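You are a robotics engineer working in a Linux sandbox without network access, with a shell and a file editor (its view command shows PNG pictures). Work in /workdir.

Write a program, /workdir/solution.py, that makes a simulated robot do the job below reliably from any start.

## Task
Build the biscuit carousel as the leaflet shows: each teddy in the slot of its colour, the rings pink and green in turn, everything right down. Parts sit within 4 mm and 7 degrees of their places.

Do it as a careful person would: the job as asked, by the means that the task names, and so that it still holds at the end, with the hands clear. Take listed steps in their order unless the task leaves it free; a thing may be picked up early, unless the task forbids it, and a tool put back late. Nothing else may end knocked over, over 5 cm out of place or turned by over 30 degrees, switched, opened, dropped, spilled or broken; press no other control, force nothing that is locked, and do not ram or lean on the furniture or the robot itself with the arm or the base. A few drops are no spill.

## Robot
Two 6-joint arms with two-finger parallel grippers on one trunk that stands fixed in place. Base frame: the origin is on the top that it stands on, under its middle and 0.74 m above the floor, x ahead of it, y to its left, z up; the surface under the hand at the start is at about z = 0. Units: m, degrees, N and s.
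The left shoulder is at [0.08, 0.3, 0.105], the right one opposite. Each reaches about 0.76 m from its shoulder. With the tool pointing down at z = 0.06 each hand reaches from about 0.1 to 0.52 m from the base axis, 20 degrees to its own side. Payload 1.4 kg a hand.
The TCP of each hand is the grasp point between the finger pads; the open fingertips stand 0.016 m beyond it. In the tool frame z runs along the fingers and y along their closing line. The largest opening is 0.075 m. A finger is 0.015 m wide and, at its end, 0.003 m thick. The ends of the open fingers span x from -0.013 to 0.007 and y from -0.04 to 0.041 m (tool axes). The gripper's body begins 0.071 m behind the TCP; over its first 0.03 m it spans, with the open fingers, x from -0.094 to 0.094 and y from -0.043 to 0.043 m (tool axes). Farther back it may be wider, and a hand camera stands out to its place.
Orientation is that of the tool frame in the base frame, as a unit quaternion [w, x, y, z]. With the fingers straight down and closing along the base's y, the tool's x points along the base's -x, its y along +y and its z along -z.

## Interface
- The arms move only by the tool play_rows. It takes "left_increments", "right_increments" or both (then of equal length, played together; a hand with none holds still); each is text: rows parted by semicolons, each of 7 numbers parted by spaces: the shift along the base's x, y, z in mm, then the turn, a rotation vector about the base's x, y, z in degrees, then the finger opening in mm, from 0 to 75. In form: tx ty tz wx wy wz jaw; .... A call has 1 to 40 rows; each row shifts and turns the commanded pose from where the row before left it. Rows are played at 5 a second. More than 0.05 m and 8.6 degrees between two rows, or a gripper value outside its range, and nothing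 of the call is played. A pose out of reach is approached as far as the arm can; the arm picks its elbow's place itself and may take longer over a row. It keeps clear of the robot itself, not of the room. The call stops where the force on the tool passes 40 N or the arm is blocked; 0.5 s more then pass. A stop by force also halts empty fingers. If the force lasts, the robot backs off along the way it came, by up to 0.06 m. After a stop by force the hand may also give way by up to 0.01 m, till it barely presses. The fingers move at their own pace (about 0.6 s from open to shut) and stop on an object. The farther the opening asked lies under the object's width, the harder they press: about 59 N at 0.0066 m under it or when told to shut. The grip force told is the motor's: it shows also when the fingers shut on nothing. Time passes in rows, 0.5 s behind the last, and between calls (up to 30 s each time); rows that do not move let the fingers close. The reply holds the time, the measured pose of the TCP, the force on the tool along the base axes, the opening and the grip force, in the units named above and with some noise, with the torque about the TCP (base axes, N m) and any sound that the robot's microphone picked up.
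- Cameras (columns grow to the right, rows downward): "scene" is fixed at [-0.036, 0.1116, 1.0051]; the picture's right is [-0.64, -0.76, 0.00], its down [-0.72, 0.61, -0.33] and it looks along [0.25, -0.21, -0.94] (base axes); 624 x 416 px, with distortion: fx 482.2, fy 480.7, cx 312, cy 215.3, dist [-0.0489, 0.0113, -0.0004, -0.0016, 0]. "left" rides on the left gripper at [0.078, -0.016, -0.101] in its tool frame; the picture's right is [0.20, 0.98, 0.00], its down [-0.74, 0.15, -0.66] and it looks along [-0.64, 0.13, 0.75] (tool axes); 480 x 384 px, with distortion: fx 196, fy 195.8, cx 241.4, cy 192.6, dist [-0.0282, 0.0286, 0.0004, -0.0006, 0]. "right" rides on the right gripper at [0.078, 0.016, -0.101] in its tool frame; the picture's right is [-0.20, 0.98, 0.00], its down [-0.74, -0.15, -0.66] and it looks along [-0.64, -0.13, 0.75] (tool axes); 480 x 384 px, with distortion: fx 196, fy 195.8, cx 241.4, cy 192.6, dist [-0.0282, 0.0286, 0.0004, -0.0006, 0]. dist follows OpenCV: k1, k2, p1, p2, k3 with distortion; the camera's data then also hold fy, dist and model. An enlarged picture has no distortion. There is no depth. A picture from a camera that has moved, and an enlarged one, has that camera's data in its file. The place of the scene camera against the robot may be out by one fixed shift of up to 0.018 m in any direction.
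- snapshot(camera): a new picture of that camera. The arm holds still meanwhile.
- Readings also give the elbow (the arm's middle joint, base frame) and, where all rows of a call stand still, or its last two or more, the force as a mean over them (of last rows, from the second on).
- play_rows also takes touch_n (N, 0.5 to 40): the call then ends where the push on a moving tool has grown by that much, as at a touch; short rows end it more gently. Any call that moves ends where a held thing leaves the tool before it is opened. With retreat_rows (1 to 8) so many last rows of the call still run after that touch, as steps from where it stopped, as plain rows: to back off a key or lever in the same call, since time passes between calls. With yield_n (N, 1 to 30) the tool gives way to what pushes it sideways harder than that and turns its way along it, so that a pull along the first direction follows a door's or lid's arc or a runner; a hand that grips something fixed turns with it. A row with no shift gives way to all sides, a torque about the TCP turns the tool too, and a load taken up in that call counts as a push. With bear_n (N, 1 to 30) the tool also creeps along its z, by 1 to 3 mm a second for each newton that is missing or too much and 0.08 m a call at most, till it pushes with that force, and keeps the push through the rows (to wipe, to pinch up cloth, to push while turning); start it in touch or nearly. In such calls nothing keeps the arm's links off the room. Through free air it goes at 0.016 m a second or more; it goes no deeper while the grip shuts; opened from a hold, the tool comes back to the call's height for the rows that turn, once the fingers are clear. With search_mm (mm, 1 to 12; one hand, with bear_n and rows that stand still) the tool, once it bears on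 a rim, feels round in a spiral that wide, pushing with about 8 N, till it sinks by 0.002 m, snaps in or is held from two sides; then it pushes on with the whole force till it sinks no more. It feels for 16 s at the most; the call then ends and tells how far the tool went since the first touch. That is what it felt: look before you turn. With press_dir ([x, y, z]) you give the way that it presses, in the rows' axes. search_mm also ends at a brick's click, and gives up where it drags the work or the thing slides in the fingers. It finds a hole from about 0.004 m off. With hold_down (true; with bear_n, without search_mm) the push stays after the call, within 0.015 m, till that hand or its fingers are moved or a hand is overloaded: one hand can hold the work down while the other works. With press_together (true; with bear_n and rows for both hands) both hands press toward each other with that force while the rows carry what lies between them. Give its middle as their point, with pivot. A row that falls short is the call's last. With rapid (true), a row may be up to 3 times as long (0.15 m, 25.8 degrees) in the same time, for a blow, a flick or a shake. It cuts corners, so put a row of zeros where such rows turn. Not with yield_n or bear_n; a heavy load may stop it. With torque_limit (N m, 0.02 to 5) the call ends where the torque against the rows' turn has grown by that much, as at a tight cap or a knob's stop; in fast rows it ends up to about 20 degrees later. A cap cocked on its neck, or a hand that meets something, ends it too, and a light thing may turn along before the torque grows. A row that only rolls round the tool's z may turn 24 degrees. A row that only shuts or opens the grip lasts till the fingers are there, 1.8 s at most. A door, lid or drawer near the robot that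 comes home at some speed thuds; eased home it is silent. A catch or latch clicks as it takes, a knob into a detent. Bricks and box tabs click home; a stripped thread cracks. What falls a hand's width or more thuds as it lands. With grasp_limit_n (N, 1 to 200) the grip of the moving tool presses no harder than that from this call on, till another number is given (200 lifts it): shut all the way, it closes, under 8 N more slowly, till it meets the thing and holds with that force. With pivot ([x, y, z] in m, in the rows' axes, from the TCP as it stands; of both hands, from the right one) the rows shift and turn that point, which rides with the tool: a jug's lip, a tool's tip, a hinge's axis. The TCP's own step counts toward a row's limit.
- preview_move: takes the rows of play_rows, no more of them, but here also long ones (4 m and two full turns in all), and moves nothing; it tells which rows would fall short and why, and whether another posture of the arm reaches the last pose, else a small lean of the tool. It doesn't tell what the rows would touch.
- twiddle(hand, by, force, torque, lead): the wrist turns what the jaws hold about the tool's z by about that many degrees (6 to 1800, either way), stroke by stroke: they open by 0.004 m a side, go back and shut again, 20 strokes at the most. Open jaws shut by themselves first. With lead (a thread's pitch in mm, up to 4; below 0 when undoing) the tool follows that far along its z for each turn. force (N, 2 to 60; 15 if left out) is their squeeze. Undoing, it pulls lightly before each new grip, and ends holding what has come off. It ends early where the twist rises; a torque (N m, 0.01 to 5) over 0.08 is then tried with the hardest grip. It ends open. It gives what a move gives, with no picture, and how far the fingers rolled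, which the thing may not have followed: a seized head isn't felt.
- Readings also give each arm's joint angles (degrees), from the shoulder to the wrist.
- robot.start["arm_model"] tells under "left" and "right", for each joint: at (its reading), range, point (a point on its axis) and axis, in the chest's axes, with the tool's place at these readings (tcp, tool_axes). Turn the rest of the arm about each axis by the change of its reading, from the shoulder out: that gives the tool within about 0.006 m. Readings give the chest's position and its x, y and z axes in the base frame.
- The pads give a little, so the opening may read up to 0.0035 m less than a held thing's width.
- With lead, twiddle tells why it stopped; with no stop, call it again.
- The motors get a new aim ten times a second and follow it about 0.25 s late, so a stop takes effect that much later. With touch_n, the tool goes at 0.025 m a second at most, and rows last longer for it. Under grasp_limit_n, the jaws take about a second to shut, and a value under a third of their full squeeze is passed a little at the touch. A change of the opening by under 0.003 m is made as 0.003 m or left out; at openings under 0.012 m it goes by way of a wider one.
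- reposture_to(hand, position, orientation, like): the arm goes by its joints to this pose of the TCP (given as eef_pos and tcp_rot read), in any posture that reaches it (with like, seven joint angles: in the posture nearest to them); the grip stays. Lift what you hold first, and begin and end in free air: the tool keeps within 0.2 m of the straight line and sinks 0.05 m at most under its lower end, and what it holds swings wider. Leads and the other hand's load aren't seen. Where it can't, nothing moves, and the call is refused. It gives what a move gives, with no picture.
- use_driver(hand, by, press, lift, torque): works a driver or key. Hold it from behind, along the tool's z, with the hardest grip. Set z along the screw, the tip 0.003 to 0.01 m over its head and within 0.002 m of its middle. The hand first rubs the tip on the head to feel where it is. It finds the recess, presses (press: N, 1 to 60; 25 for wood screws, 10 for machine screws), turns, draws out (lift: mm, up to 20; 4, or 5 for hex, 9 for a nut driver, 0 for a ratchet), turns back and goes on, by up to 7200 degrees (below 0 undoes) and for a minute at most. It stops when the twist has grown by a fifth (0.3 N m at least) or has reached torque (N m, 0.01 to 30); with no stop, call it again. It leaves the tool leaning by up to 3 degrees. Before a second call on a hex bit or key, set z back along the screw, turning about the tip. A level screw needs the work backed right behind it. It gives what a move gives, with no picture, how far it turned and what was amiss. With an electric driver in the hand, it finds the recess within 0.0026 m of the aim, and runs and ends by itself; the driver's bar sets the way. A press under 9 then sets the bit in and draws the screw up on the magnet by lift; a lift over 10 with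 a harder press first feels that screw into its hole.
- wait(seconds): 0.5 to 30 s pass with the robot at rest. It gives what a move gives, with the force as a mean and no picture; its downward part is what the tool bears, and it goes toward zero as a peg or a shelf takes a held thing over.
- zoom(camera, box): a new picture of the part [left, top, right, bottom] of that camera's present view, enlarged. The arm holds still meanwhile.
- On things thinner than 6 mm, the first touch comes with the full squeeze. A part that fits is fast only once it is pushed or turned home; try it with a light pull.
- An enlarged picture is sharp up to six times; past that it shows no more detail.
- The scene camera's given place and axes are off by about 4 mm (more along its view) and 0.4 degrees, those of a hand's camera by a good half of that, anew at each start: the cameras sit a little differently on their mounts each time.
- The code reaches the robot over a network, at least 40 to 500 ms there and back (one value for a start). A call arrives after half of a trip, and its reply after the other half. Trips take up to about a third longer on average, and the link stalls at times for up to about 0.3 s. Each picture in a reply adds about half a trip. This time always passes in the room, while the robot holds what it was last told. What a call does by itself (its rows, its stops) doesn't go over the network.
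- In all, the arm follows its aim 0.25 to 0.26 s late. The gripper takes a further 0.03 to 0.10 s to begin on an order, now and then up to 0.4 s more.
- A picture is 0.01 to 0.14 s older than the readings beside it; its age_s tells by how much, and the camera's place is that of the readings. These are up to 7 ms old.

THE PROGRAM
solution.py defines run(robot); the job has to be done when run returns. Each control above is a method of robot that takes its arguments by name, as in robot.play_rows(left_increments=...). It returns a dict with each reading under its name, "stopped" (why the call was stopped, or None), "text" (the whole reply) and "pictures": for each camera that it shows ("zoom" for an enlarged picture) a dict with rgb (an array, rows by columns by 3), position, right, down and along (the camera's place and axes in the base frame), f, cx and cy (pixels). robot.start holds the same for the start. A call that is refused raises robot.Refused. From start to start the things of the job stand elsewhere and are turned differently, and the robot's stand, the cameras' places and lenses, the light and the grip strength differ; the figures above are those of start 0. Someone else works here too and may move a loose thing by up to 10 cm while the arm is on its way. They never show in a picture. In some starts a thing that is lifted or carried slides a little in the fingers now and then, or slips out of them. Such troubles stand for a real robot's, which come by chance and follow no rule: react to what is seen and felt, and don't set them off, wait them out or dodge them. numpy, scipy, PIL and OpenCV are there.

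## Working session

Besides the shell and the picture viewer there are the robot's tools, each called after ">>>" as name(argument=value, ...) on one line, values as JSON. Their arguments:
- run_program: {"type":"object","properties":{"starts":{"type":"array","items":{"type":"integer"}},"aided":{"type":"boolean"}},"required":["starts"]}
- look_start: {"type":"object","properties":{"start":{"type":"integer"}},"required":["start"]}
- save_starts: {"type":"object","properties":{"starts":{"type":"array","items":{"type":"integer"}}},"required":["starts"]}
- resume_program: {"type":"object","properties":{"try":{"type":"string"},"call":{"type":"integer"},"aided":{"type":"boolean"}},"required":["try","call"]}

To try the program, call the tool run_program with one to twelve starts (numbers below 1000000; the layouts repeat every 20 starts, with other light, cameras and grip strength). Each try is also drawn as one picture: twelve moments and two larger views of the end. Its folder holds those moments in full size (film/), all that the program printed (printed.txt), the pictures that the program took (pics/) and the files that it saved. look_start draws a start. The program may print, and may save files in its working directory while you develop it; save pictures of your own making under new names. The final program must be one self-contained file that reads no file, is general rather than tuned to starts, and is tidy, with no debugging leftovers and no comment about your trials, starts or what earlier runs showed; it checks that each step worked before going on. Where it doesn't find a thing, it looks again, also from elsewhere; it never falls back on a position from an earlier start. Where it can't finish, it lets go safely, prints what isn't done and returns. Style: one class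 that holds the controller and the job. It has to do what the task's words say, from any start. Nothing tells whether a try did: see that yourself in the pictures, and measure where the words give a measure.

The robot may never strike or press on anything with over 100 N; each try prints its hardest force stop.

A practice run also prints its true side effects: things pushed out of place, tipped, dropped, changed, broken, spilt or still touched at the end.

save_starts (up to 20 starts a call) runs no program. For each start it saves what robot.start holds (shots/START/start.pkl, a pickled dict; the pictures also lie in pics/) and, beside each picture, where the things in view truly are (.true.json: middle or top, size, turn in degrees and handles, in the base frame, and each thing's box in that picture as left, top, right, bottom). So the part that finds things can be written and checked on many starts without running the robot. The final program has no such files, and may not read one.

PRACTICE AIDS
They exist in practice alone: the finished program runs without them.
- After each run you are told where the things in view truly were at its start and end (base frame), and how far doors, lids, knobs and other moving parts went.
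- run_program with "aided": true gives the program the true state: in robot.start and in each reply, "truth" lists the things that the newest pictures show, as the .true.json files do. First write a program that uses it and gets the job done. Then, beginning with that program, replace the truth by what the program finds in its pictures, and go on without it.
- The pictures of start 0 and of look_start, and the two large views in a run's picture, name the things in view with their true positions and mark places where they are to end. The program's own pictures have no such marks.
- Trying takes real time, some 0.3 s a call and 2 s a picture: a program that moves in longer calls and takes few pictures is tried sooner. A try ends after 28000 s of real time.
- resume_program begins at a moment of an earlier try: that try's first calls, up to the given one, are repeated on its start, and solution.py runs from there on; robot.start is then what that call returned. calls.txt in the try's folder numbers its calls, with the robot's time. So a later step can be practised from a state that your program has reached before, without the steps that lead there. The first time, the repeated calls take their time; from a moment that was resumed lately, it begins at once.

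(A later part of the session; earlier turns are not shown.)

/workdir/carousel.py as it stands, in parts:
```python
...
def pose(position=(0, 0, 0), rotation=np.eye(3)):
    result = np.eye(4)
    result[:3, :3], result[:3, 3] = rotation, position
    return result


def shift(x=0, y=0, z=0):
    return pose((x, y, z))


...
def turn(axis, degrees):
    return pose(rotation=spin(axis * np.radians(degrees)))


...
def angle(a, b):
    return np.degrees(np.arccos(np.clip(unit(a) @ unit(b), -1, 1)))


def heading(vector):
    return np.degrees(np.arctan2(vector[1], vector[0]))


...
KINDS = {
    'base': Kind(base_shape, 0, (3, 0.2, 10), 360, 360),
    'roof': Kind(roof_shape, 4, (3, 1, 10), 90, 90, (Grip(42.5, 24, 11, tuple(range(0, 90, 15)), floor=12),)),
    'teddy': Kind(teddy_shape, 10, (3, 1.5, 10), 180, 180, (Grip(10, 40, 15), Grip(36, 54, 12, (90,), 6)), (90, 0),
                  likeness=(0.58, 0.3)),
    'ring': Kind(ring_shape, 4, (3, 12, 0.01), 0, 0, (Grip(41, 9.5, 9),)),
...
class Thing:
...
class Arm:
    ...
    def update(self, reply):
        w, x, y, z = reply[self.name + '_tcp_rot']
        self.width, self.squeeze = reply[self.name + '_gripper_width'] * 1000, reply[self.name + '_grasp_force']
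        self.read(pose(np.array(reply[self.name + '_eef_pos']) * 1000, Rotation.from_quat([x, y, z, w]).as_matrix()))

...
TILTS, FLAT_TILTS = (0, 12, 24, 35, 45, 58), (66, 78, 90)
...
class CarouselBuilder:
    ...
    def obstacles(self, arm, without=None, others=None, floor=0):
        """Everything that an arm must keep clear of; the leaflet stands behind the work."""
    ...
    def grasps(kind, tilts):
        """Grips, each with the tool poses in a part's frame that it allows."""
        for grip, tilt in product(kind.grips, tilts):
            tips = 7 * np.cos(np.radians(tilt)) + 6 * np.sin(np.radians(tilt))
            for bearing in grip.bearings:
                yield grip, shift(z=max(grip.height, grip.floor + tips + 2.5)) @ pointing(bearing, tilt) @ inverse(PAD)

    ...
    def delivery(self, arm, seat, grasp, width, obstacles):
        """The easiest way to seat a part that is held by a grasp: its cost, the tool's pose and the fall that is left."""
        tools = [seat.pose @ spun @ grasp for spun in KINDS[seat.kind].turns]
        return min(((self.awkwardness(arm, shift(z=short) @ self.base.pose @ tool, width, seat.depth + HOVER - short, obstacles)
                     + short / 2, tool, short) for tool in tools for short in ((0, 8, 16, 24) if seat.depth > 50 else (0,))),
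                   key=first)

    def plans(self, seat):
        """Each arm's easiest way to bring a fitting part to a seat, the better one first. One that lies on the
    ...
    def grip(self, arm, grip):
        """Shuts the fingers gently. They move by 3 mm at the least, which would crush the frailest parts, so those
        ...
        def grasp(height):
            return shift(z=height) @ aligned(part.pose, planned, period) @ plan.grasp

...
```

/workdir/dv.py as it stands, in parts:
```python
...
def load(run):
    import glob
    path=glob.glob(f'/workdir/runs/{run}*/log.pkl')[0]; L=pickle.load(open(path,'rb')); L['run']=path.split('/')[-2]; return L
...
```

```bash
cd /workdir; ls runs/044_start41/state* runs/044_start54/state* | tr '\n' ' ' | head -c 1500; echo; cat simfall.py | head -50; sed -n 1,150p src/d_arm.py
```

```text
runs/044_start41/state_124.pkl runs/044_start41/state_156.pkl runs/044_start41/state_188.pkl runs/044_start41/state_208.pkl runs/044_start41/state_283.pkl runs/044_start41/state_318.pkl runs/044_start41/state_348.pkl runs/044_start41/state_381.pkl runs/044_start41/state_413.pkl runs/044_start41/state_445.pkl runs/044_start41/state_45.pkl runs/044_start41/state_474.pkl runs/044_start41/state_661.pkl runs/044_start41/state_689.pkl runs/044_start41/state_768.pkl runs/044_start41/state_802.pkl runs/044_start41/state_92.pkl runs/044_start54/state_132.pkl runs/044_start54/state_166.pkl runs/044_start54/state_194.pkl runs/044_start54/state_226.pkl runs/044_start54/state_257.pkl runs/044_start54/state_287.pkl runs/044_start54/state_318.pkl runs/044_start54/state_345.pkl runs/044_start54/state_376.pkl runs/044_start54/state_406.pkl runs/044_start54/state_436.pkl runs/044_start54/state_490.pkl runs/044_start54/state_516.pkl runs/044_start54/state_578.pkl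 runs/044_start54/state_636.pkl runs/044_start54/state_70.pkl runs/044_start54/state_97.pkl 
"""dry run: one fallen part at a random place"""
import sys
from sim import *
kind=sys.argv[1]; rng=np.random.default_rng(int(sys.argv[3]) if len(sys.argv)>3 else 0)
class D(Dry):
    def carry(s,plans): p=super().carry(plans); s.trace.append('%s%.0f/%d'%(p.arm.name[0].upper(),p.cost,angle(p.grasp[:3,2],-Z))); return p
    def put_back(s,arm): s.trace.append('turn'); super().put_back(arm)
    def survey(s,seat): pass
for k in range(int(sys.argv[2])):
    n=rng.integers(20); d=make(n,D); d.trace=[]; order=[s for st in d.steps for s in d.ordered(st)]
    seat=rng.choice([s for s in order if s.kind==kind])
    for s in order[:order.index(seat)]:
        p=next(filter(s.takes,d.loose)); d.loose.remove(p); s.part=p; p.pose=d.base.pose@s.pose
    parts=list(filter(seat.takes,d.loose)); part=parts[0]
    for p in parts[1:]: d.loose.remove(p)
    home=part.foot.copy(); part.astray=True; d.loose.remove(part)
    while True:
        xy=home[:2]+rng.normal(0,50,2)+rng.random()*0.5*(d.base.foot-home)[:2]-(30,0); yaw=rng.uniform(0,360)
        part.pose=shift(*xy)@turn(Z,yaw)@turn(X,KINDS[kind].falls[-1])@pose(-part.shape.centre); part.pose=part.on_top
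        if xy[0]<home[0]+10 and Obstacles(d.things()).distances(apply(part.pose,part.shape.surface(8))).min()>1: break
    d.loose.append(part); t0=time.time(); res='FAIL'
    for _ in range(2):
        try: d.fill(seat); res='ok'; break
        except Trouble as e: d.trace.append(str(e)[:14]); d.recover()
    print(n,seat,xy.round(),'foot toward %d'%heading(-(turn(Z,yaw)@turn(X,90))[:3,2]),*d.trace,res,'%.0fs'%(time.time()-t0),flush=True)
# ---------------------------------------------------------------- arms

LINKS = (shift(), shift(20, 0, 105), shift(0, 0, 264), shift(-60, 0, 245), shift(0, 0, 74), shift())
AXES = np.array([Z, Y, Y, Y, X, Z])
FLANGE = shift(44, 0, 166.3)
LOWEST, HIGHEST = np.radians([(-140, -80, 24, -86, -80, -116), (140, 110, 160, 86, 80, 116)])
DEAD_BAND, SHOULDER_DRAG = np.radians([0.22, 0.1, 0.6, 0.48, 0.42, 0.34]), np.radians(0.5) / 300
BACKLASH = np.radians(0.17)
# An arm's errors: its joints' offsets, the sag of four of them, its camera's mounting and its foot's.
USUAL_ERRORS = np.r_[np.zeros(6), np.radians([2, 2.5, 0, 5]) / 1000, np.zeros(6), spread(0, 0, 0, 0, -1, 0)]
ERROR_SPREAD = np.r_[np.radians([0.7, 0.7, 1, 2.5, 2, 3]), np.radians([1, 1.5, 1.5, 2.5]) / 1000,
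                     spread(2, 2, 2, 0.25, 0.25, 0.25), spread(12, 8, 5, 0.25, 0.3, 0.01)]
WIDEST, NO_LIMIT = 75, 200
PAD = shift(z=9)
PALM = np.array([(-97, -43, -92), (8, 43, -62)])
FINGER = ((16, -5, 6, 3), (0, -15, 7, 6), (-20, -33, 8, 13), (-35, -49, 9, 20), (-48, -93, 10, 24), (-71, -93, 10, 27))


@lru_cache(None)
def gripper_shape(opening):
    """The gripper in the tool frame; a finger is given by height, back, front and thickness."""
    pieces = [hull([(x, side * (opening / 2 + y), z) for z, back, front, thick in FINGER[k:k + 2]
                    for x in (back, front) for y in (0, thick)]) for side in (1, -1) for k in range(len(FINGER) - 1)]
    pieces += [box(*PALM.T), box((-95, -14), (-30, 30), (-166, -92))]
    return Shape(pieces, [(-15, 0, -10, 25, opening / 2 + 16, 26, 0), (-43, 0, -64, 54, opening / 2 + 27, 28, 0),
                          (-54, 0, -129, 41, 30, 37, 10), (45, 0, -103, 48, 30, 15, 10)])


@lru_cache(None)
def gripper_points(opening):
    points = gripper_shape(opening).surface(7)
    coarse = np.unique(points // 14, axis=0, return_index=True)[1]
    return np.r_[points[points[:, 2] > -40], points[coarse][points[coarse, 2] <= -40]]


@lru_cache(None)
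def limb_shape(extent):
    return Shape([loft(circle(8), [(0, -30), (36, -30), (36, extent + 30), (0, extent + 30)], 'plain')],
                 [drum(38, -35, extent + 35)])


def picture_pose(picture):
    left, _, right = np.linalg.svd(np.c_[picture['right'], picture['down'], picture['along']])
    return pose(np.array(picture['position']) * 1000, left @ right)


class Arm:
    """One arm's geometry, its last readings, and the errors that lie between those and the truth."""

    def __init__(self, name, start):
        self.name, self.foot = name, np.array([60, 300 if name == 'left' else -300, 0])
        self.errors = USUAL_ERRORS
        self.reading, self.joints, self.slack = None, None, 0
        self.width, self.squeeze = WIDEST, 0
        self.opening, self.grasp_limit = WIDEST, NO_LIMIT
        self.load = self.load_pose = self.grip = self.taken_from = None
        self.failed_at, self.casts = [], [np.ones(3)]
        self.update(start)
        self.command, self.home = self.reading, self.joints
        self.lens = start['pictures'][name]
        self.mount = inverse(self.reading) @ picture_pose(self.lens)

    def update(self, reply):
        w, x, y, z = reply[self.name + '_tcp_rot']
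        self.width, self.squeeze = reply[self.name + '_gripper_width'] * 1000, reply[self.name + '_grasp_force']
        self.read(pose(np.array(reply[self.name + '_eef_pos']) * 1000, Rotation.from_quat([x, y, z, w]).as_matrix()))

    def read(self, reading):
        joints = self.solve(reading)
        if self.joints is not None:
            self.slack = np.clip(self.slack - joints[0] + self.joints[0], -BACKLASH, BACKLASH)
        self.reading, self.joints = reading, joints
        if self.load:
            self.load.pose = self.tool @ self.load_pose

    def frames(self, joints):
        frame, result = pose(self.foot), []
        for link, axis, joint in zip(LINKS, AXES, joints):
            frame = frame @ link @ pose(rotation=spin(axis * joint))
            result.append(frame)
        return np.array(result + [frame @ FLANGE])

    def tool_at(self, joints):
        return self.frames(joints)[-1]

    def solve(self, tool):
        """The joints for a tool pose; out of reach, the elbow comes out straight."""
        wrist = apply(tool, -FLANGE[:3, 3]) - self.foot
        swing = np.arctan2(wrist[1], wrist[0])
        axes = spin(-swing * Z) @ tool[:3, :3]
        pitch = np.arctan2(axes[0, 2], axes[2, 2]) % (2 * np.pi)
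        out, up = np.hypot(*wrist[:2]) - 20 - 74 * np.sin(pitch), wrist[2] - 105 - 74 * np.cos(pitch)
        upper, fore = 264, np.hypot(60, 245)
        bend = np.arccos(np.clip((out ** 2 + up ** 2 - upper ** 2 - fore ** 2) / (2 * upper * fore), -1, 1))
        shoulder = np.arctan2(out, up) - np.arctan2(fore * np.sin(bend), upper + fore * np.cos(bend))
        elbow = bend + np.arctan2(60, 245)
        return np.array([swing, shoulder, elbow, pitch - shoulder - elbow,
                         -np.arcsin(np.clip(axes[1, 2], -1, 1)), np.arctan2(axes[1, 0], axes[1, 1])])

    def levers(self, joints):
        """The arm of the hand's weight about each joint."""
        frames = self.frames(joints)
        moments = np.cross(apply(frames[-1], (-44, 0, -110)) - frames[:6, :3, 3], -Z)
        return np.einsum('ij,ijk,ik->i', moments, frames[:6, :3, :3], AXES)

    def dead_band(self, joints):
        """How far friction lets each joint trail its command."""
        return DEAD_BAND + np.eye(6)[1] * SHOULDER_DRAG * abs(self.levers(joints))

    def deviation(self, joints, errors):
        """True joint angles less their readings: offsets, and sag under the hand's weight."""
        return errors[:6] + np.r_[0, errors[6:10], 0] * self.levers(joints)

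    def footing(self, errors):
        return pose(self.foot) @ from_twist(errors[16:]) @ pose(-self.foot)

    def true_tool(self, joints, slack=0, errors=None):
        errors = self.errors if errors is None else errors
        return self.footing(errors) @ self.tool_at(joints + self.deviation(joints, errors) + np.eye(6)[0] * slack)

    def joints_for(self, tool):
        """The readings at which the tool truly has this pose."""
        true = self.solve(inverse(self.footing(self.errors)) @ tool)
        return true - self.deviation(true - self.deviation(true, self.errors), self.errors)

    @property
    def tool(self):
        return self.true_tool(self.joints, self.slack)

    def inward(self, tool):
        """The level direction from a tool pose to the arm's foot."""
        return unit((self.foot - tool[:3, 3]) * (1, 1, 0))

    @property
    def cast(self):
        return np.median(self.casts, 0)

    def camera_at(self, tool, robot=()):
        return Camera(tool @ self.mount @ from_twist(self.errors[10:16]), self.lens['f'],
                      (self.lens['cx'], self.lens['cy']), self.lens['rgb'].shape[1::-1], robot)

    def bodies(self, tool, opening):
        """The gripper and the limbs as things, for a tool pose."""
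        frames = self.frames(self.solve(tool))
        limbs = ((frames[1], 264), (frames[2] @ turn(Y, -13.8), 252), (frames[3], 74))
        return [Thing('arm', 'plain', tool, gripper_shape(round(opening))),
                *(Thing('arm', 'plain', frame, limb_shape(extent)) for frame, extent in limbs)]

    @property
    def holds(self):
```

```bash
cd /workdir; sed -n 253,345p runs/044_start54/dev.txt | grep -v "^     [gT]\|  above\|plans red pole \[\]" | cut -c1-190 | head -c 6000; echo; grep -n "pole" runs/044_start45/dev.txt | grep "PLAN\|stock\|INSPECT\|locate" | cut -c1-170 | head -c 3500
```

```text
[448 t900] DROP pole share 0.76 [289. -58. 193.] base [351. -50.   0.]
   SOUND heard: thud
Trying again: forced drop.
[450 t903] RECOVER [('left', 'red pole', 28.3, 0.0), ('right', 'None', 0.0, 74.9)]
[456 t923] stock v186
[458 t935] stock v187
[460 t948] stock v188
[460 t948] PLAN red pole left cost 8 tilt 35 width 9 short 0 posts 3
[464 t972]  locate v189 pole like 0.81 [466.4 157.1  67. ] moved [ 0.5 -0.5 -0.  -0.8 -0.3  8.4] TRUE [466. 157.  67.] yaw -90.0 tilt 0
[466 t976]  locate v190 pole like 0.70 [470.2 155.7  63.5] moved [-2.8  0.1 -3.5  1.8 -1.   9.5] TRUE [466. 157.  67.] yaw -90.0 tilt 0
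[469 t980]  locate v191 pole like 0.67 [467.2 156.1  65.5] moved [  1.9   1.    2.    1.    0.9 176.5] TRUE [466. 157.  67.] yaw -90.0 tilt 0
[471 t984]  held width 7.9 force 19.7 steps 1
[475 t993]  sight v192 pole 0.77/314 0.73/128; part [-0.2 -0.6  1.1 -0.8  1.4  0.9] base [ 0.1  0.3 -1.9  0.1 -0.2  0.3] TRUE [312. -94.  99.] yaw -119.0 tilt 1
[478 t996]  sight v194 pole 0.77/308 0.72/130; part [1.  0.5 0.4 0.  0.  0. ] base [-0.8 -0.1 -2.   0.1 -0.  -0.1] TRUE [312. -95.  94.] yaw -119.0 tilt 1
[486 t1006]  sight v196 pole 0.80/225 0.78/156; part [ 1.   0.1  0.1  0.  -0.1  0.3] base [-0.9  0.2 -2.5  0.3  0.1 -0. ] TRUE [310. -96.  67.] yaw -120.0 tilt 1
[490 t1012]  sight v198 pole 0.75/333 0.77/150; part [-1.8  1.8 -1.8 -2.  -0.9 14.8] base [-1.  -0.2 -2.4  0.2  0.1  0.1] TRUE [310. -94.  67.] yaw -119.0 tilt 3
[490 t1012]  INSPECT [3.  2.5]
[490 t1012] checkpoint
[493 t1023] stock v200
[495 t1034] stock v201
[497 t1044] stock v202
[499 t1056] stock v203
[501 t1065] stock v204
[503 t1071] stock v205
[506 t1084] stock v206
[509 t1096] stock v207
[511 t1107] stock v208
[513 t1115] stock v209
[516 t1120] stock v210 pole 0.7 0.68 [134.  63.] e61;
[516 t1120] checkpoint
[516 t1120]   plans red pole [('left', 9), ('right', 30)]
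[516 t1120] PLAN red pole left cost 9 tilt 58 width 9 short 0 posts 3
[519 t1141]  locate v212 pole like 0.48 [153.2  86.6   2.4] moved [  2.6  -2.8  89.   -3.6 178.3   4.6] TRUE [131.  64.   5.] yaw 133.0 tilt 90
Trying again: the left arm cannot reach where it should go.
[519 t1141] RECOVER [('left', 'None', 0.0, 22.1), ('right', 'None', 0.1, 74.9)]
[524 t1157]   plans red pole [('left', 28)]
[527 t1171]  locate v213 pole like 0.78 [131.   65.1   2.4] moved [  0.9  -0.1 149.  -34.9 176.5   0.1] TRUE [131.  64.   5.] yaw 133.0 tilt 90
Trying again: the left arm cannot reach where it should go.
[527 t1171] RECOVER [('left', 'None', 0.1, 22.1), ('right', 'None', 0.0, 74.9)]
[533 t1188]   plans red pole [('left', 12), ('right', 22)]
[533 t1188] PLAN red pole left cost 12 tilt 58 width 9 short 0 posts 3
[537 t1204]  locate v214 pole like 0.64 [130.6  65.6   2.1] moved [   1.6   -1.6  118.  -138.3 -112.5   -0.5] TRUE [131.  64.   5.] yaw 133.0 tilt 90
Trying again: the left arm cannot reach where it should go.
[537 t1204] RECOVER [('left', 'None', 0.1, 22.1), ('right', 'None', 0.0, 74.9)]
Trying again: no arm can bring a red pole to its seat.
[543 t1223] RECOVER [('left', 'None', 0.0, 28.1), ('right', 'None', 0.0, 74.9)]
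[550 t1240] stock v215 pole 0.73 0.73 [79. 13.] e14;
[550 t1240]   plans red pole [('left', 11), ('right', 17)]
[550 t1240] PLAN red pole left cost 11 tilt 58 width 9 short 0 posts 3
[554 t1266]  locate v217 pole like 0.64 [131.6  66.5   2. ] moved [   1.5   -6.4  134.  -159.7  -76.5   -4.5] TRUE [131.  64.   5.] yaw 133.0 tilt 90
Trying again: the left arm cannot reach where it should go.
[554 t1266] RECOVER [('left', 'None', 0.0, 22.1), ('right', 'None', 0.0, 74.9)]
Trying again: no arm can bring a red pole to its seat.
[560 t1285] RECOVER [('left', 'None', 0.1, 28.1), ('right', 'None', 0.0, 74.9)]
[567 t1302] stock v218 pole 0.73 0.76 [172.  99.] e7;
Trying again: no arm can bring a red pole to its seat.
[567 t1302] RECOVER [('left', 'None', 0.0, 34.0), ('right', 'None', 0.1, 74.9)]
[574 t1329] stock v220 pole 0.72 0.78 [172.  99.] e7;
Trying again: no arm can bring a red pole to its seat.
[574 t1329] RECOVER [('left', 'None', 0.1, 39.9), ('right', 'None', 0.1, 74.9)]
[578 t1350] FAILED red pole the red pole could not be placed

6:[57 t149] stock v18 teddy 0.72 0.76 [405. 164.] e6; teddy 0.73 0.78 [403. 286.] e3; teddy 0.71 0.78 [403. 225.] e3; teddy 0.74 0.81 [403. 346.] e3; ring 0.93 0.97 [331.
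271:[454 t981] PLAN red pole left cost 7 tilt 35 width 9 short 0 posts 3
272:[457 t998]  locate v161 pole like 0.78 [463.8 251.9  67.5] moved [0.4 6.4 0.6 0.8 0.4 1.9] TRUE [464. 252.  67.] yaw -90.0 tilt 0
273:[459 t1002]  locate v162 pole like 0.80 [464.9 251.8  67. ] moved [-0.1 -1.2 -0.5 -0.5 -0.7 -4.1] TRUE [464. 252.  67.] yaw -90.0 tilt 0
274:[462 t1007]  locate v163 pole like 0.75 [465.3 251.5  67. ] moved [-0.3  0.2 -0.   0.2 -0.2  2.9] TRUE [464. 252.  67.] yaw -90.0 tilt 0
295:[486 t1042] PLAN red pole left cost 7 tilt 35 width 9 short 0 posts 3
296:[489 t1055]  locate v172 pole like 0.77 [467.5 295.7  68. ] moved [ 1.4 -7.9  1.2 -0.7  2.9  3.8] TRUE [467. 297.  67.] yaw -90.0 tilt 5
297:[491 t1059]  locate v173 pole like 0.80 [468.3 296.8  66.8] moved [-2.3  2.4 -1.1  0.9  2.4 -6.3] TRUE [467. 297.  67.] yaw -90.0 tilt 5
298:[494 t1063]  locate v174 pole like 0.79 [468.5 296.7  66.7] moved [-0.2 -0.2 -0.  -0.2  0.5  1.8] TRUE [467. 297.  67.] yaw -90.0 tilt 5
317:[516 t1096] PLAN red pole left cost 6 tilt 35 width 9 short 0 posts 3
318:[518 t1108]  locate v183 pole like 0.78 [463.7 347.   67.5] moved [-1.7  7.   0.6  1.   0.1  9.2] TRUE [464. 348.  67.] yaw -87.0 tilt 0
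319:[520 t1112]  locate v184 pole like 0.80 [464.6 347.7  66.5] moved [ 0.2 -1.4 -1.  -0.3 -0.4 -1.7] TRUE [464. 348.  67.] yaw -87.0 tilt 0
320:[523 t1116]  locate v185 pole like 0.78 [465.1 348.2  67. ] moved [   0.4   -0.4    0.5    0.6    0.5 -174.4] TRUE [464. 348.  67.] yaw -87.0 tilt 0
339:[545 t1148] PLAN red pole left cost 7 tilt 35 width 9 short 0 posts 3
340:[547 t1157]  locate v194 pole like 0.66 [460.9 207.1  71.4] moved [  -7.    18.4    3.8   -2.1   -4.1 -118.9] TRUE [464. 204.  67.] yaw -90.0 tilt 0
341:[549 t1161]  locate v195 pole like 0.70 [464.7 203.8  67. ] moved [ 3.2  1.1 -4.6  0.3  1.5 12.7] TRUE [464. 204.  67.] yaw -90.0 tilt 0
342:[552 t1165]  locate v196 pole like 0.70 [465.1 204.   66.5] moved [-0.3  0.4 -0.5 -0.1  0.4  2.2] TRUE [464. 204.  67.] yaw -90.0 tilt 0
```

```bash
cd /workdir; sed -n 271,385p runs/044_start45/dev.txt | grep "PLAN\|INSPECT\|sight\|DROP\|stock\|MOVE\|locate.*roof" | cut -c1-200 | head -c 6500; sed -n '/^def pole_shape/,/^def /p' src/b_shapes.py; sed -n '/^def screwed/,/^def /p' src/c_vision.py
```

```text
[454 t981] PLAN red pole left cost 7 tilt 35 width 9 short 0 posts 3
[468 t1019]  sight v164 pole 0.71/328 0.78/116; part [ 1.3 -1.2 -0.2 10.2  2.  16. ] base [-2.2 -1.2 -0.4  0.1  0.   0. ] TRUE [393.  52.  99.] yaw -138.0 tilt 1
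[471 t1022]  sight v166 pole 0.74/319 0.74/115; part [ 0.5  0.3  0.5  0.   0.1 -0. ] base [-1.1 -1.5 -0.6  0.1 -0.1 -0.1] TRUE [392.  48.  94.] yaw -138.0 tilt 1
[482 t1037]  sight v168 pole 0.71/235 0.80/127; part [ 0.  -0.4 -0.5  0.5  0.6  0.4] base [-2.  -1.1 -0.6 -0.1  0.1 -0.2] TRUE [393.  49.  67.] yaw -139.0 tilt 1
[486 t1042]  sight v170 pole 0.77/330 0.76/110; part [-1.3 -1.7 -0.3  1.7  0.1  9.5] base [-1.5 -0.8 -0.5 -0.2 -0.1 -0.1] TRUE [393.  48.  67.] yaw -138.0 tilt 0
[486 t1042]  INSPECT [1.  1.9]
[486 t1042] PLAN red pole left cost 7 tilt 35 width 9 short 0 posts 3
[500 t1076]  sight v175 pole 0.73/275 0.68/98; part [ 1.7  0.1  1.2 15.3  1.4 23.6] base [-0.6 -1.1 -1.   0.1  0.2  0.1] TRUE [395. -34. 103.] yaw -142.0 tilt 0
[503 t1080]  sight v177 pole 0.76/248 0.68/106; part [ 0.9 -0.1 -1.1 -0.4 -0.3 -0.3] base [-1.2 -1.4 -1.2 -0.2 -0.   0.1] TRUE [392. -35.  95.] yaw -142.0 tilt 1
[512 t1091]  sight v179 pole 0.75/130 0.76/123; part [ 0.5 -0.6 -0.4  5.4  0.5  7.2] base [-2.1 -0.8 -1.1 -0.  -0.   0.1] TRUE [393. -35.  67.] yaw -142.0 tilt 1
[516 t1096]  sight v181 pole 0.76/265 0.71/120; part [-1.2 -0.6 -0.3  1.8 -0.4 26.6] base [-1.5 -0.4 -0.4 -0.2  0.1  0.1] TRUE [393. -36.  67.] yaw -142.0 tilt 0
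[516 t1096]  INSPECT [0.2 1.9]
[516 t1096] PLAN red pole left cost 6 tilt 35 width 9 short 0 posts 3
[529 t1128]  sight v186 pole 0.76/342 0.77/168; part [ 1.7 -0.5 -0.3  5.1  1.9  8.1] base [-1.3 -0.3 -0.9 -0.   0.2 -0.1] TRUE [310.  52. 102.] yaw -144.0 tilt 0
[532 t1132]  sight v188 pole 0.78/347 0.77/168; part [ 0.9 -0.2 -0.1  2.8  0.   3.6] base [-1.7 -0.7 -0.6 -0.   0.1 -0.1] TRUE [308.  51.  94.] yaw -145.0 tilt 2
[541 t1143]  sight v190 pole 0.77/261 0.83/205; part [ 1.1  0.  -0.1 -0.3  0.3 -0.1] base [-1.7 -0.6 -0.9 -0.1  0.1 -0. ] TRUE [308.  51.  67.] yaw -145.0 tilt 2
[545 t1148]  sight v192 pole 0.82/361 0.78/203; part [-1.2 -1.   0.1  1.6  0.  17.2] base [-1.3 -0.8 -0.6 -0.1  0.  -0. ] TRUE [308.  49.  67.] yaw -145.0 tilt 0
[545 t1148]  INSPECT [0.7 1.6]
[545 t1148] PLAN red pole left cost 7 tilt 35 width 9 short 0 posts 3
[558 t1179]  sight v197 pole 0.73/327 0.74/123; part [  0.4  -1.4   0.1 -31.4   1.  -41.8] base [-1.2 -0.6 -0.3 -0.   0.1  0. ] TRUE [309. -32. 102.] yaw -125.0 tilt 0
[561 t1182]  sight v199 pole 0.71/333 0.74/129; part [ 0.3 -0.3 -0.4 -0.   0.1  0.2] base [-1.4 -0.6 -0.3 -0.1  0.  -0. ] TRUE [308. -36.  95.] yaw -125.0 tilt 2
[569 t1192]  sight v201 pole 0.72/265 0.78/171; part [ 1.  -0.1 -0.7 -2.7  0.2 -3.7] base [-1.9 -0.4 -1.1  0.1  0.1 -0. ] TRUE [308. -34.  67.] yaw -125.0 tilt 2
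[573 t1198]  sight v203 pole 0.80/325 0.72/154; part [-0.8  2.1  0.2 -0.9  1.7  9.3] base [-1.6 -0.8 -0.3 -0.1  0.1 -0.1] TRUE [309. -33.  67.] yaw -125.0 tilt 3
[573 t1198]  INSPECT [3.  1.8]
[573 t1198] PLAN pink roof right cost 7 tilt 24 width 42 short 0 posts 3
[579 t1220]  locate v205 roof like 0.97 [ 395.5 -236.8   28.4] moved [ 0.4  1.2  0.4  0.1 -0.  -0. ] 
[581 t1224]  locate v206 roof like 0.95 [ 395.2 -236.3   28.4] moved [ 0.4  0.3  0.  -0.   0.1  0.1] 
[584 t1229]  locate v207 roof like 0.93 [ 394.8 -236.2   28.7] moved [ 0.1  0.4  0.2 -0.2 -0.1 -0.1] 
[589 t1242] DROP roof share 0.76 [ 373. -101.  174.] base [352.   7.   0.]
[598 t1264] stock v208 roof 0.88 0.86 [ 407. -151.] e999;
[598 t1264] PLAN pink roof right cost 7 tilt 35 width 42 short 0 posts 3
[602 t1280]  locate v210 roof like 0.90 [ 406.9 -152.8   32.2] moved [-1.   0.2  0.2 -0.  -0.   0. ] 
[604 t1284]  locate v211 roof like 0.89 [ 407.  -152.7   32.5] moved [ 0.1 -0.1  0.3 -0.1 -0.1 -0.1] 
[607 t1289]  locate v212 roof like 0.88 [ 407.  -152.8   32.1] moved [-0.1  0.  -0.4 -0.  -0.  -0. ] 
[613 t1300]  sight v213 roof 0.85/384 0.60/72; part [-0.3 -0.2  1.  -0.1 -0.7 -0. ] base [ 0.1 -0.5 -0.6 -0.5  0.  -0.4] 
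[616 t1303]  sight v215 roof 0.85/390 0.65/84; part [ 0.9 -0.1  0.1 -0.   0.1 -0.1] base [ 0.6 -0.8 -1.  -0.5 -0.  -0.5] 
def pole_shape(_):
    pitch = STRIPE_PITCH / 6
    ends = [2.5, POLE_LENGTH - 2.5]
    heights = np.r_[ends[0], POLE_LENGTH / 2 + pitch * np.arange(-17, 18), ends[1]]
    profile = [(0, 0), (2, 0)] + [(4.55, z) for z in heights] + [(2, POLE_LENGTH), (0, POLE_LENGTH)]

    def helix(azimuth, z):
        return ('red', 'white')[int((azimuth - (z - POLE_LENGTH / 2) * 30 / pitch) % 180 // 90)]

    return Shape([loft(circle(12), profile, helix)], [drum(4.5, 0, POLE_LENGTH)])


def meringue_shape(_):
def screwed(views, pole, guess, others, held=False):
    """A pole's pose screwed along its own stripes, which all look alike, until its free end is where they end.
    Only a stretch that is in clear sight, and has nothing red behind it, can outvote the guess."""
    end, way = (-0.5, -1) if held else (POLE_LENGTH - 1.5, 1)
    rises = np.arange(-20, 20.1, 0.5)
    axis = apply(pole.pose, (end + rises)[:, None] * Z)
    rod = fixture(pole.pose, drum(8, -25, POLE_LENGTH + 25))
    offsets = np.r_[-7, np.linspace(-3.6, 3.6, 9), 7][:, None]
    votes = -0.33 * abs(rises - apply(inverse(pole.pose), guess[:3, 3])[2])
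    for view in views:
        pixels = view.project(axis[:, None] + offsets * unit(np.cross(pole.pose[:3, 2], axis[0] - view.pose[:3, 3])))
        red = sample(view.layers[PAINTS.index('red')], pixels)
        telling = np.maximum(red[:, 0], red[:, -1]) < 0.25
        for line in pixels.transpose(1, 0, 2)[::5]:
            telling &= view.shows(line) & (view.first_hits(line, [rod, *others, *view.robot])[0] == 0)
        votes += way * np.cumsum(np.minimum(red[:, 1:-1].max(1) - 0.35, 0.35) * telling)
    rise = rises[votes.argmax()]
    return pole.pose @ shift(z=rise) @ turn(Z, rise * 180 / STRIPE_PITCH)


def edge_slopes(view, thing, points, normals, freedoms):
```

View /workdir/runs/044_start45/film.png

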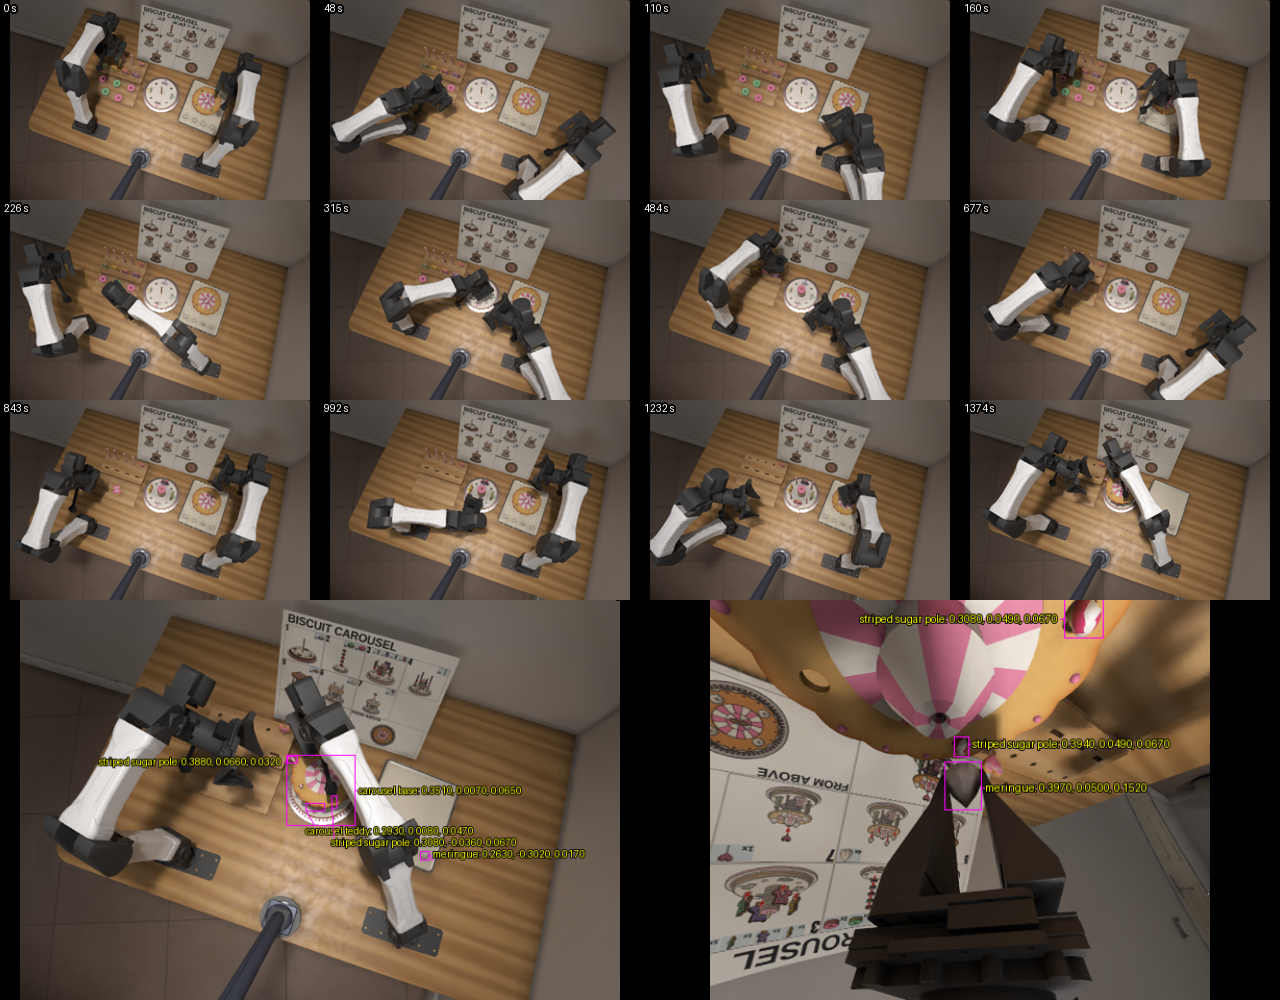

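```bash
cd /workdir; export OMP_NUM_THREADS=1 OPENBLAS_NUM_THREADS=1; sed -n 193,250p runs/044_start49/dev.txt | grep "locate\|stock\|held" | cut -c1-170; sed -n '/    def search/,/^    def \|^def /p' src/c_vision.py | head -50; ls runs/044_start49/state_* | tr '\n' ' '; sed -n '/^class Grip/,/^@/p' src/b_shapes.py; grep -n "def pointing" -A5 src/a_geometry.py;  grep -n "def aligned" -A10 src/a_geometry.py
```

```text
[376 t709] stock v135 teddy 0.85 0.86 [239. -14.] e6;
[380 t724]  locate v137 teddy like 0.95 [269.3  -9.8  10.7] moved [ 3.9  1.8 -1.6 -0.2 -0.3  0.5] TRUE [269. -10.  13.] yaw 91.0 tilt 90
[382 t728]  locate v138 teddy like 0.95 [269.6 -10.9  11.3] moved [-1.   0.5  0.3 -0.2 -0.2 -0.3] TRUE [269. -10.  13.] yaw 91.0 tilt 90
[385 t732]  locate v139 teddy like 0.95 [269.2 -10.5  11.1] moved [ 0.4 -0.1 -0.4  0.2  0.1  0.2] TRUE [269. -10.  13.] yaw 91.0 tilt 90
[388 t738]  held width 36.3 force 10.8 steps 1
[398 t759]  locate v140 teddy like 0.96 [271.3 -14.8  12.1] moved [ 0.4 -0.4 -0.9  1.  -0.1  0.6] TRUE [271. -14.  13.] yaw -169.0 tilt 90
[400 t763]  locate v141 teddy like 0.96 [270.6 -16.   12.2] moved [ 1.1  0.2 -1.1  0.2 -0.2 -0.4] TRUE [271. -14.  13.] yaw -169.0 tilt 90
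[403 t768]  locate v142 teddy like 0.96 [270.8 -15.3  12.3] moved [-0.4  0.1  0.6 -0.1  0.1 -0. ] TRUE [271. -14.  13.] yaw -169.0 tilt 90
[405 t772]  held width 36.3 force 10.3 steps 1
[421 t804] stock v143 teddy 0.75 0.83 [241. -21.] e5;
[425 t820]  locate v145 teddy like 0.95 [271.9 -14.1  11.2] moved [ 4.3  1.3 -0.7  0.2 -0.4 -0.3] TRUE [271. -14.  13.] yaw 94.0 tilt 90
[427 t824]  locate v146 teddy like 0.95 [272.2 -14.6  11.5] moved [-0.4  0.2  0.2 -0.1 -0.1  0. ] TRUE [271. -14.  13.] yaw 94.0 tilt 90
[430 t828]  locate v147 teddy like 0.94 [271.9 -14.7  11.1] moved [-0.1 -0.4 -0.2 -0.2  0.1  0.1] TRUE [271. -14.  13.] yaw 94.0 tilt 90
[434 t835]  held width 36.3 force 9.2 steps 1
[445 t857]  locate v148 teddy like 0.96 [272.2 -17.9  12. ] moved [-0.4 -1.1 -0.2  1.3  0.7  0.5] TRUE [272. -17.  13.] yaw -165.0 tilt 90
[447 t860]  locate v149 teddy like 0.96 [271.5 -19.4  11.9] moved [ 1.2 -0.1 -1.3  0.1 -0.2 -0.3] TRUE [272. -17.  13.] yaw -165.0 tilt 90
[450 t865]  locate v150 teddy like 0.95 [271.8 -18.8  12.2] moved [-0.5  0.2  0.4 -0.2  0.1  0.2] TRUE [272. -17.  13.] yaw -165.0 tilt 90
[455 t873]  held width 36.3 force 9.4 steps 1
    def search(self, thing, rest, centre, radius, count, known=()):
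        """The likeliest poses of a thing that lies like `rest` on a free spot within a radius of a centre."""
        pitch = np.clip(2.5 / self.scale(centre), 1.5, 4)
        steps = np.arange(-radius, radius, pitch)
        cells = np.stack(np.meshgrid(centre[0] + steps, centre[1] + steps, [0.0]), -1).reshape(-1, 3)
        cells = cells[self.shows(self.project(cells + apply(rest, thing.shape.centre)))]
        if not len(cells):
            return []
        paint, lying = PAINTS.index(thing.colour), rest[2, 2] < 0.99
        inset, enough = (0.2, 0.1) if lying else (0.6, 0.3)
        core = thing.shape.triangles[thing.shape.paints == paint].mean(1)
        core = apply(rest, core[np.linspace(0, len(core) - 1, 13).astype(int)]) * (inset, inset, 1)
        pixels = self.project(core[:, None] + cells)
        shades, whites = (sample(self.soft_layers[each], pixels) for each in (paint, PAINTS.index('white')))
        cells = cells[(whites.min(0) > 0.5) & (shades.std(0) < 0.25) if paint == PALE else shades.mean(0) > enough]
        cells = cells[self.first_hits(self.project(cells + apply(rest, thing.shape.centre)), known)[0] < 0]
        period = 360 if lying else max(KINDS[thing.kind].symmetry, 1)
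        stride = 6 if lying and thing.shape.radius > 50 else 12 if lying or thing.shape.radius > 70 else 30
        hopes = []
        for tile in np.unique(cells // 50, axis=0):
            group = cells[(cells // 50 == tile).all(1)]
            for yaw in range(0, period, 360 if thing.kind == 'base' else stride):
                thing.pose = pose(group.mean(0)) @ turn(Z, yaw) @ rest
                scores = self.contrasts(thing, group - group.mean(0))
                hopes += [(scores[k], yaw, group[k]) for k in np.argsort(-scores)[:40] if scores[k] > 0.13]
        hopes.sort(key=lambda hope: -hope[0])
        around = np.stack(np.meshgrid(*[np.arange(-2, 3) * pitch] * 2, [0.0]), -1).reshape(-1, 3)
        poses = []
        while hopes and len(poses) < count:
            _, _, cell = hopes[0]
            hopes = [hope for hope in hopes if length(hope[2] - cell) > 12]
            tries = []
            for yaw in range(0, period, stride // 2):
                thing.pose = pose(cell) @ turn(Z, yaw) @ rest
                scores = self.contrasts(thing, around)
                tries.append((scores.max(), pose(around[scores.argmax()]) @ thing.pose))
            poses.append(max(tries, key=first)[1])
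        return poses


def sample(image, pixels):
runs/044_start49/state_112.pkl runs/044_start49/state_143.pkl runs/044_start49/state_179.pkl runs/044_start49/state_210.pkl runs/044_start49/state_241.pkl runs/044_start49/state_276.pkl runs/044_start49/state_352.pkl runs/044_start49/state_47.pkl runs/044_start49/state_686.pkl runs/044_start49/state_722.pkl runs/044_start49/state_74.pkl runs/044_start49/state_840.pkl runs/044_start49/state_874.pkl runs/044_start49/state_909.pkl runs/044_start49/state_943.pkl runs/044_start49/state_974.pkl class Grip:
    width: float  # between the fingers
    height: float  # above the part's foot
    squeeze: float  # in newtons
    bearings: tuple = (0,)  # toward which the fingers may lean, apart from the part's own periods
    penalty: float = 0
    floor: float = 0  # height above the foot that the fingertips stay over


@dataclass(frozen=True)
100:def pointing(azimuth, tilt):
101-    """Tool orientation with the fingers tilted from straight down toward an azimuth."""
102-    return turn(Z, azimuth) @ turn(Y, 180 - tilt)
103-
104-
93:def aligned(frame, like, period):
94-    """A frame turned about its z, by whole periods if it has one, to come nearest to another."""
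95-    between = frame[:3, :3].T @ like[:3, :3]
96-    yaw = heading((between[0, 0] + between[1, 1], between[1, 0] - between[0, 1]))
97-    return frame @ turn(Z, period * round(yaw / period) if period else yaw)
98-
99-
100-def pointing(azimuth, tilt):
101-    """Tool orientation with the fingers tilted from straight down toward an azimuth."""
102-    return turn(Z, azimuth) @ turn(Y, 180 - tilt)
103-
```

```bash
cd /workdir; export OMP_NUM_THREADS=1 OPENBLAS_NUM_THREADS=1; cat > t49.py <<'EOF'
import pickle,sys,time
from carousel import *
import carousel as C
def state(run,n):
    st=pickle.load(open(f'runs/{run}/state_{n}.pkl','rb')); d=object.__new__(C.CarouselBuilder); d.__dict__.update(st); return d
if __name__=='__main__':
    d=state('044_start49',686)
    seat=[s for s in d.seats if s.kind=='teddy' and s.colour=='yellow'][0]
    print([ (str(s),bool(s.part)) for s in d.seats if s.kind=='teddy'], d.base.foot, [v[:3,3].round() for v in d.vacated])
    part=Thing('teddy','yellow',np.eye(4),astray=True); d.loose.append(part)
    for a in d.arms: a.failed_at.clear()
    for xy in [(272,-15),(200,100),(220,20)]:
        out=[]
        for yaw in range(0,360,30):
            part.pose=shift(*xy)@turn(Z,yaw)@turn(X,90)@pose(-part.shape.centre); part.pose=shift(z=1)@part.on_top
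            t=time.time(); p=d.plans(seat); out.append('%d:%s'%(heading(part.pose[:3,2]),'/'.join('%s%.0f(%d)'%(q.arm.name[0],q.cost,angle(q.grasp[:3,2],-Z)) for q in p)))
        print(xy,*out,'%.1fs'%(time.time()-t))
    for a in d.arms:
        print(a.name,[(round(angle(g[:3,2],-Z)),round(d.delivery(a,seat,g,grip.width,d.obstacles(a,None,[],-100))[0],0)) for grip,g in d.grasps(KINDS['teddy'],TILTS+FLAT_TILTS) if grip.width==36])
EOF
python3 t49.py
```

```text
[('purple teddy', True), ('yellow teddy', False), ('pink teddy', False), ('green teddy', True)] [ 283.97638547 -158.4535393     0.        ] [array([283.,  23.,   8.]), array([202., 142.,   7.]), array([283., 188.,   8.]), array([282., 104.,   6.]), array([99., 16.,  0.])]
(272, -15) -90: -60: -30: 0: 29: 60: 90: 120: 149: 180:l17(58) -149:l24(65) -120: 0.3s
(200, 100) -90:l17(65) -60: -30: 0:l54(65) 29:l21(65) 60:l18(65) 90: 120: 149: 180:l17(65) -149: -120:l16(65) 0.3s
(220, 20) -90: -60: -30: 0: 29: 60:l21(65) 90: 120: 149: 180: -149:l41(65) -120:l20(65) 0.3s
left [(0, inf), (12, np.float64(5.0)), (24, np.float64(4.0)), (35, np.float64(3.0)), (45, np.float64(4.0)), (58, np.float64(4.0)), (66, np.float64(5.0)), (78, inf), (90, inf)]
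right [(0, np.float64(4.0)), (12, np.float64(3.0)), (24, np.float64(4.0)), (35, np.float64(15.0)), (45, inf), (58, inf), (66, inf), (78, inf), (90, inf)]
```

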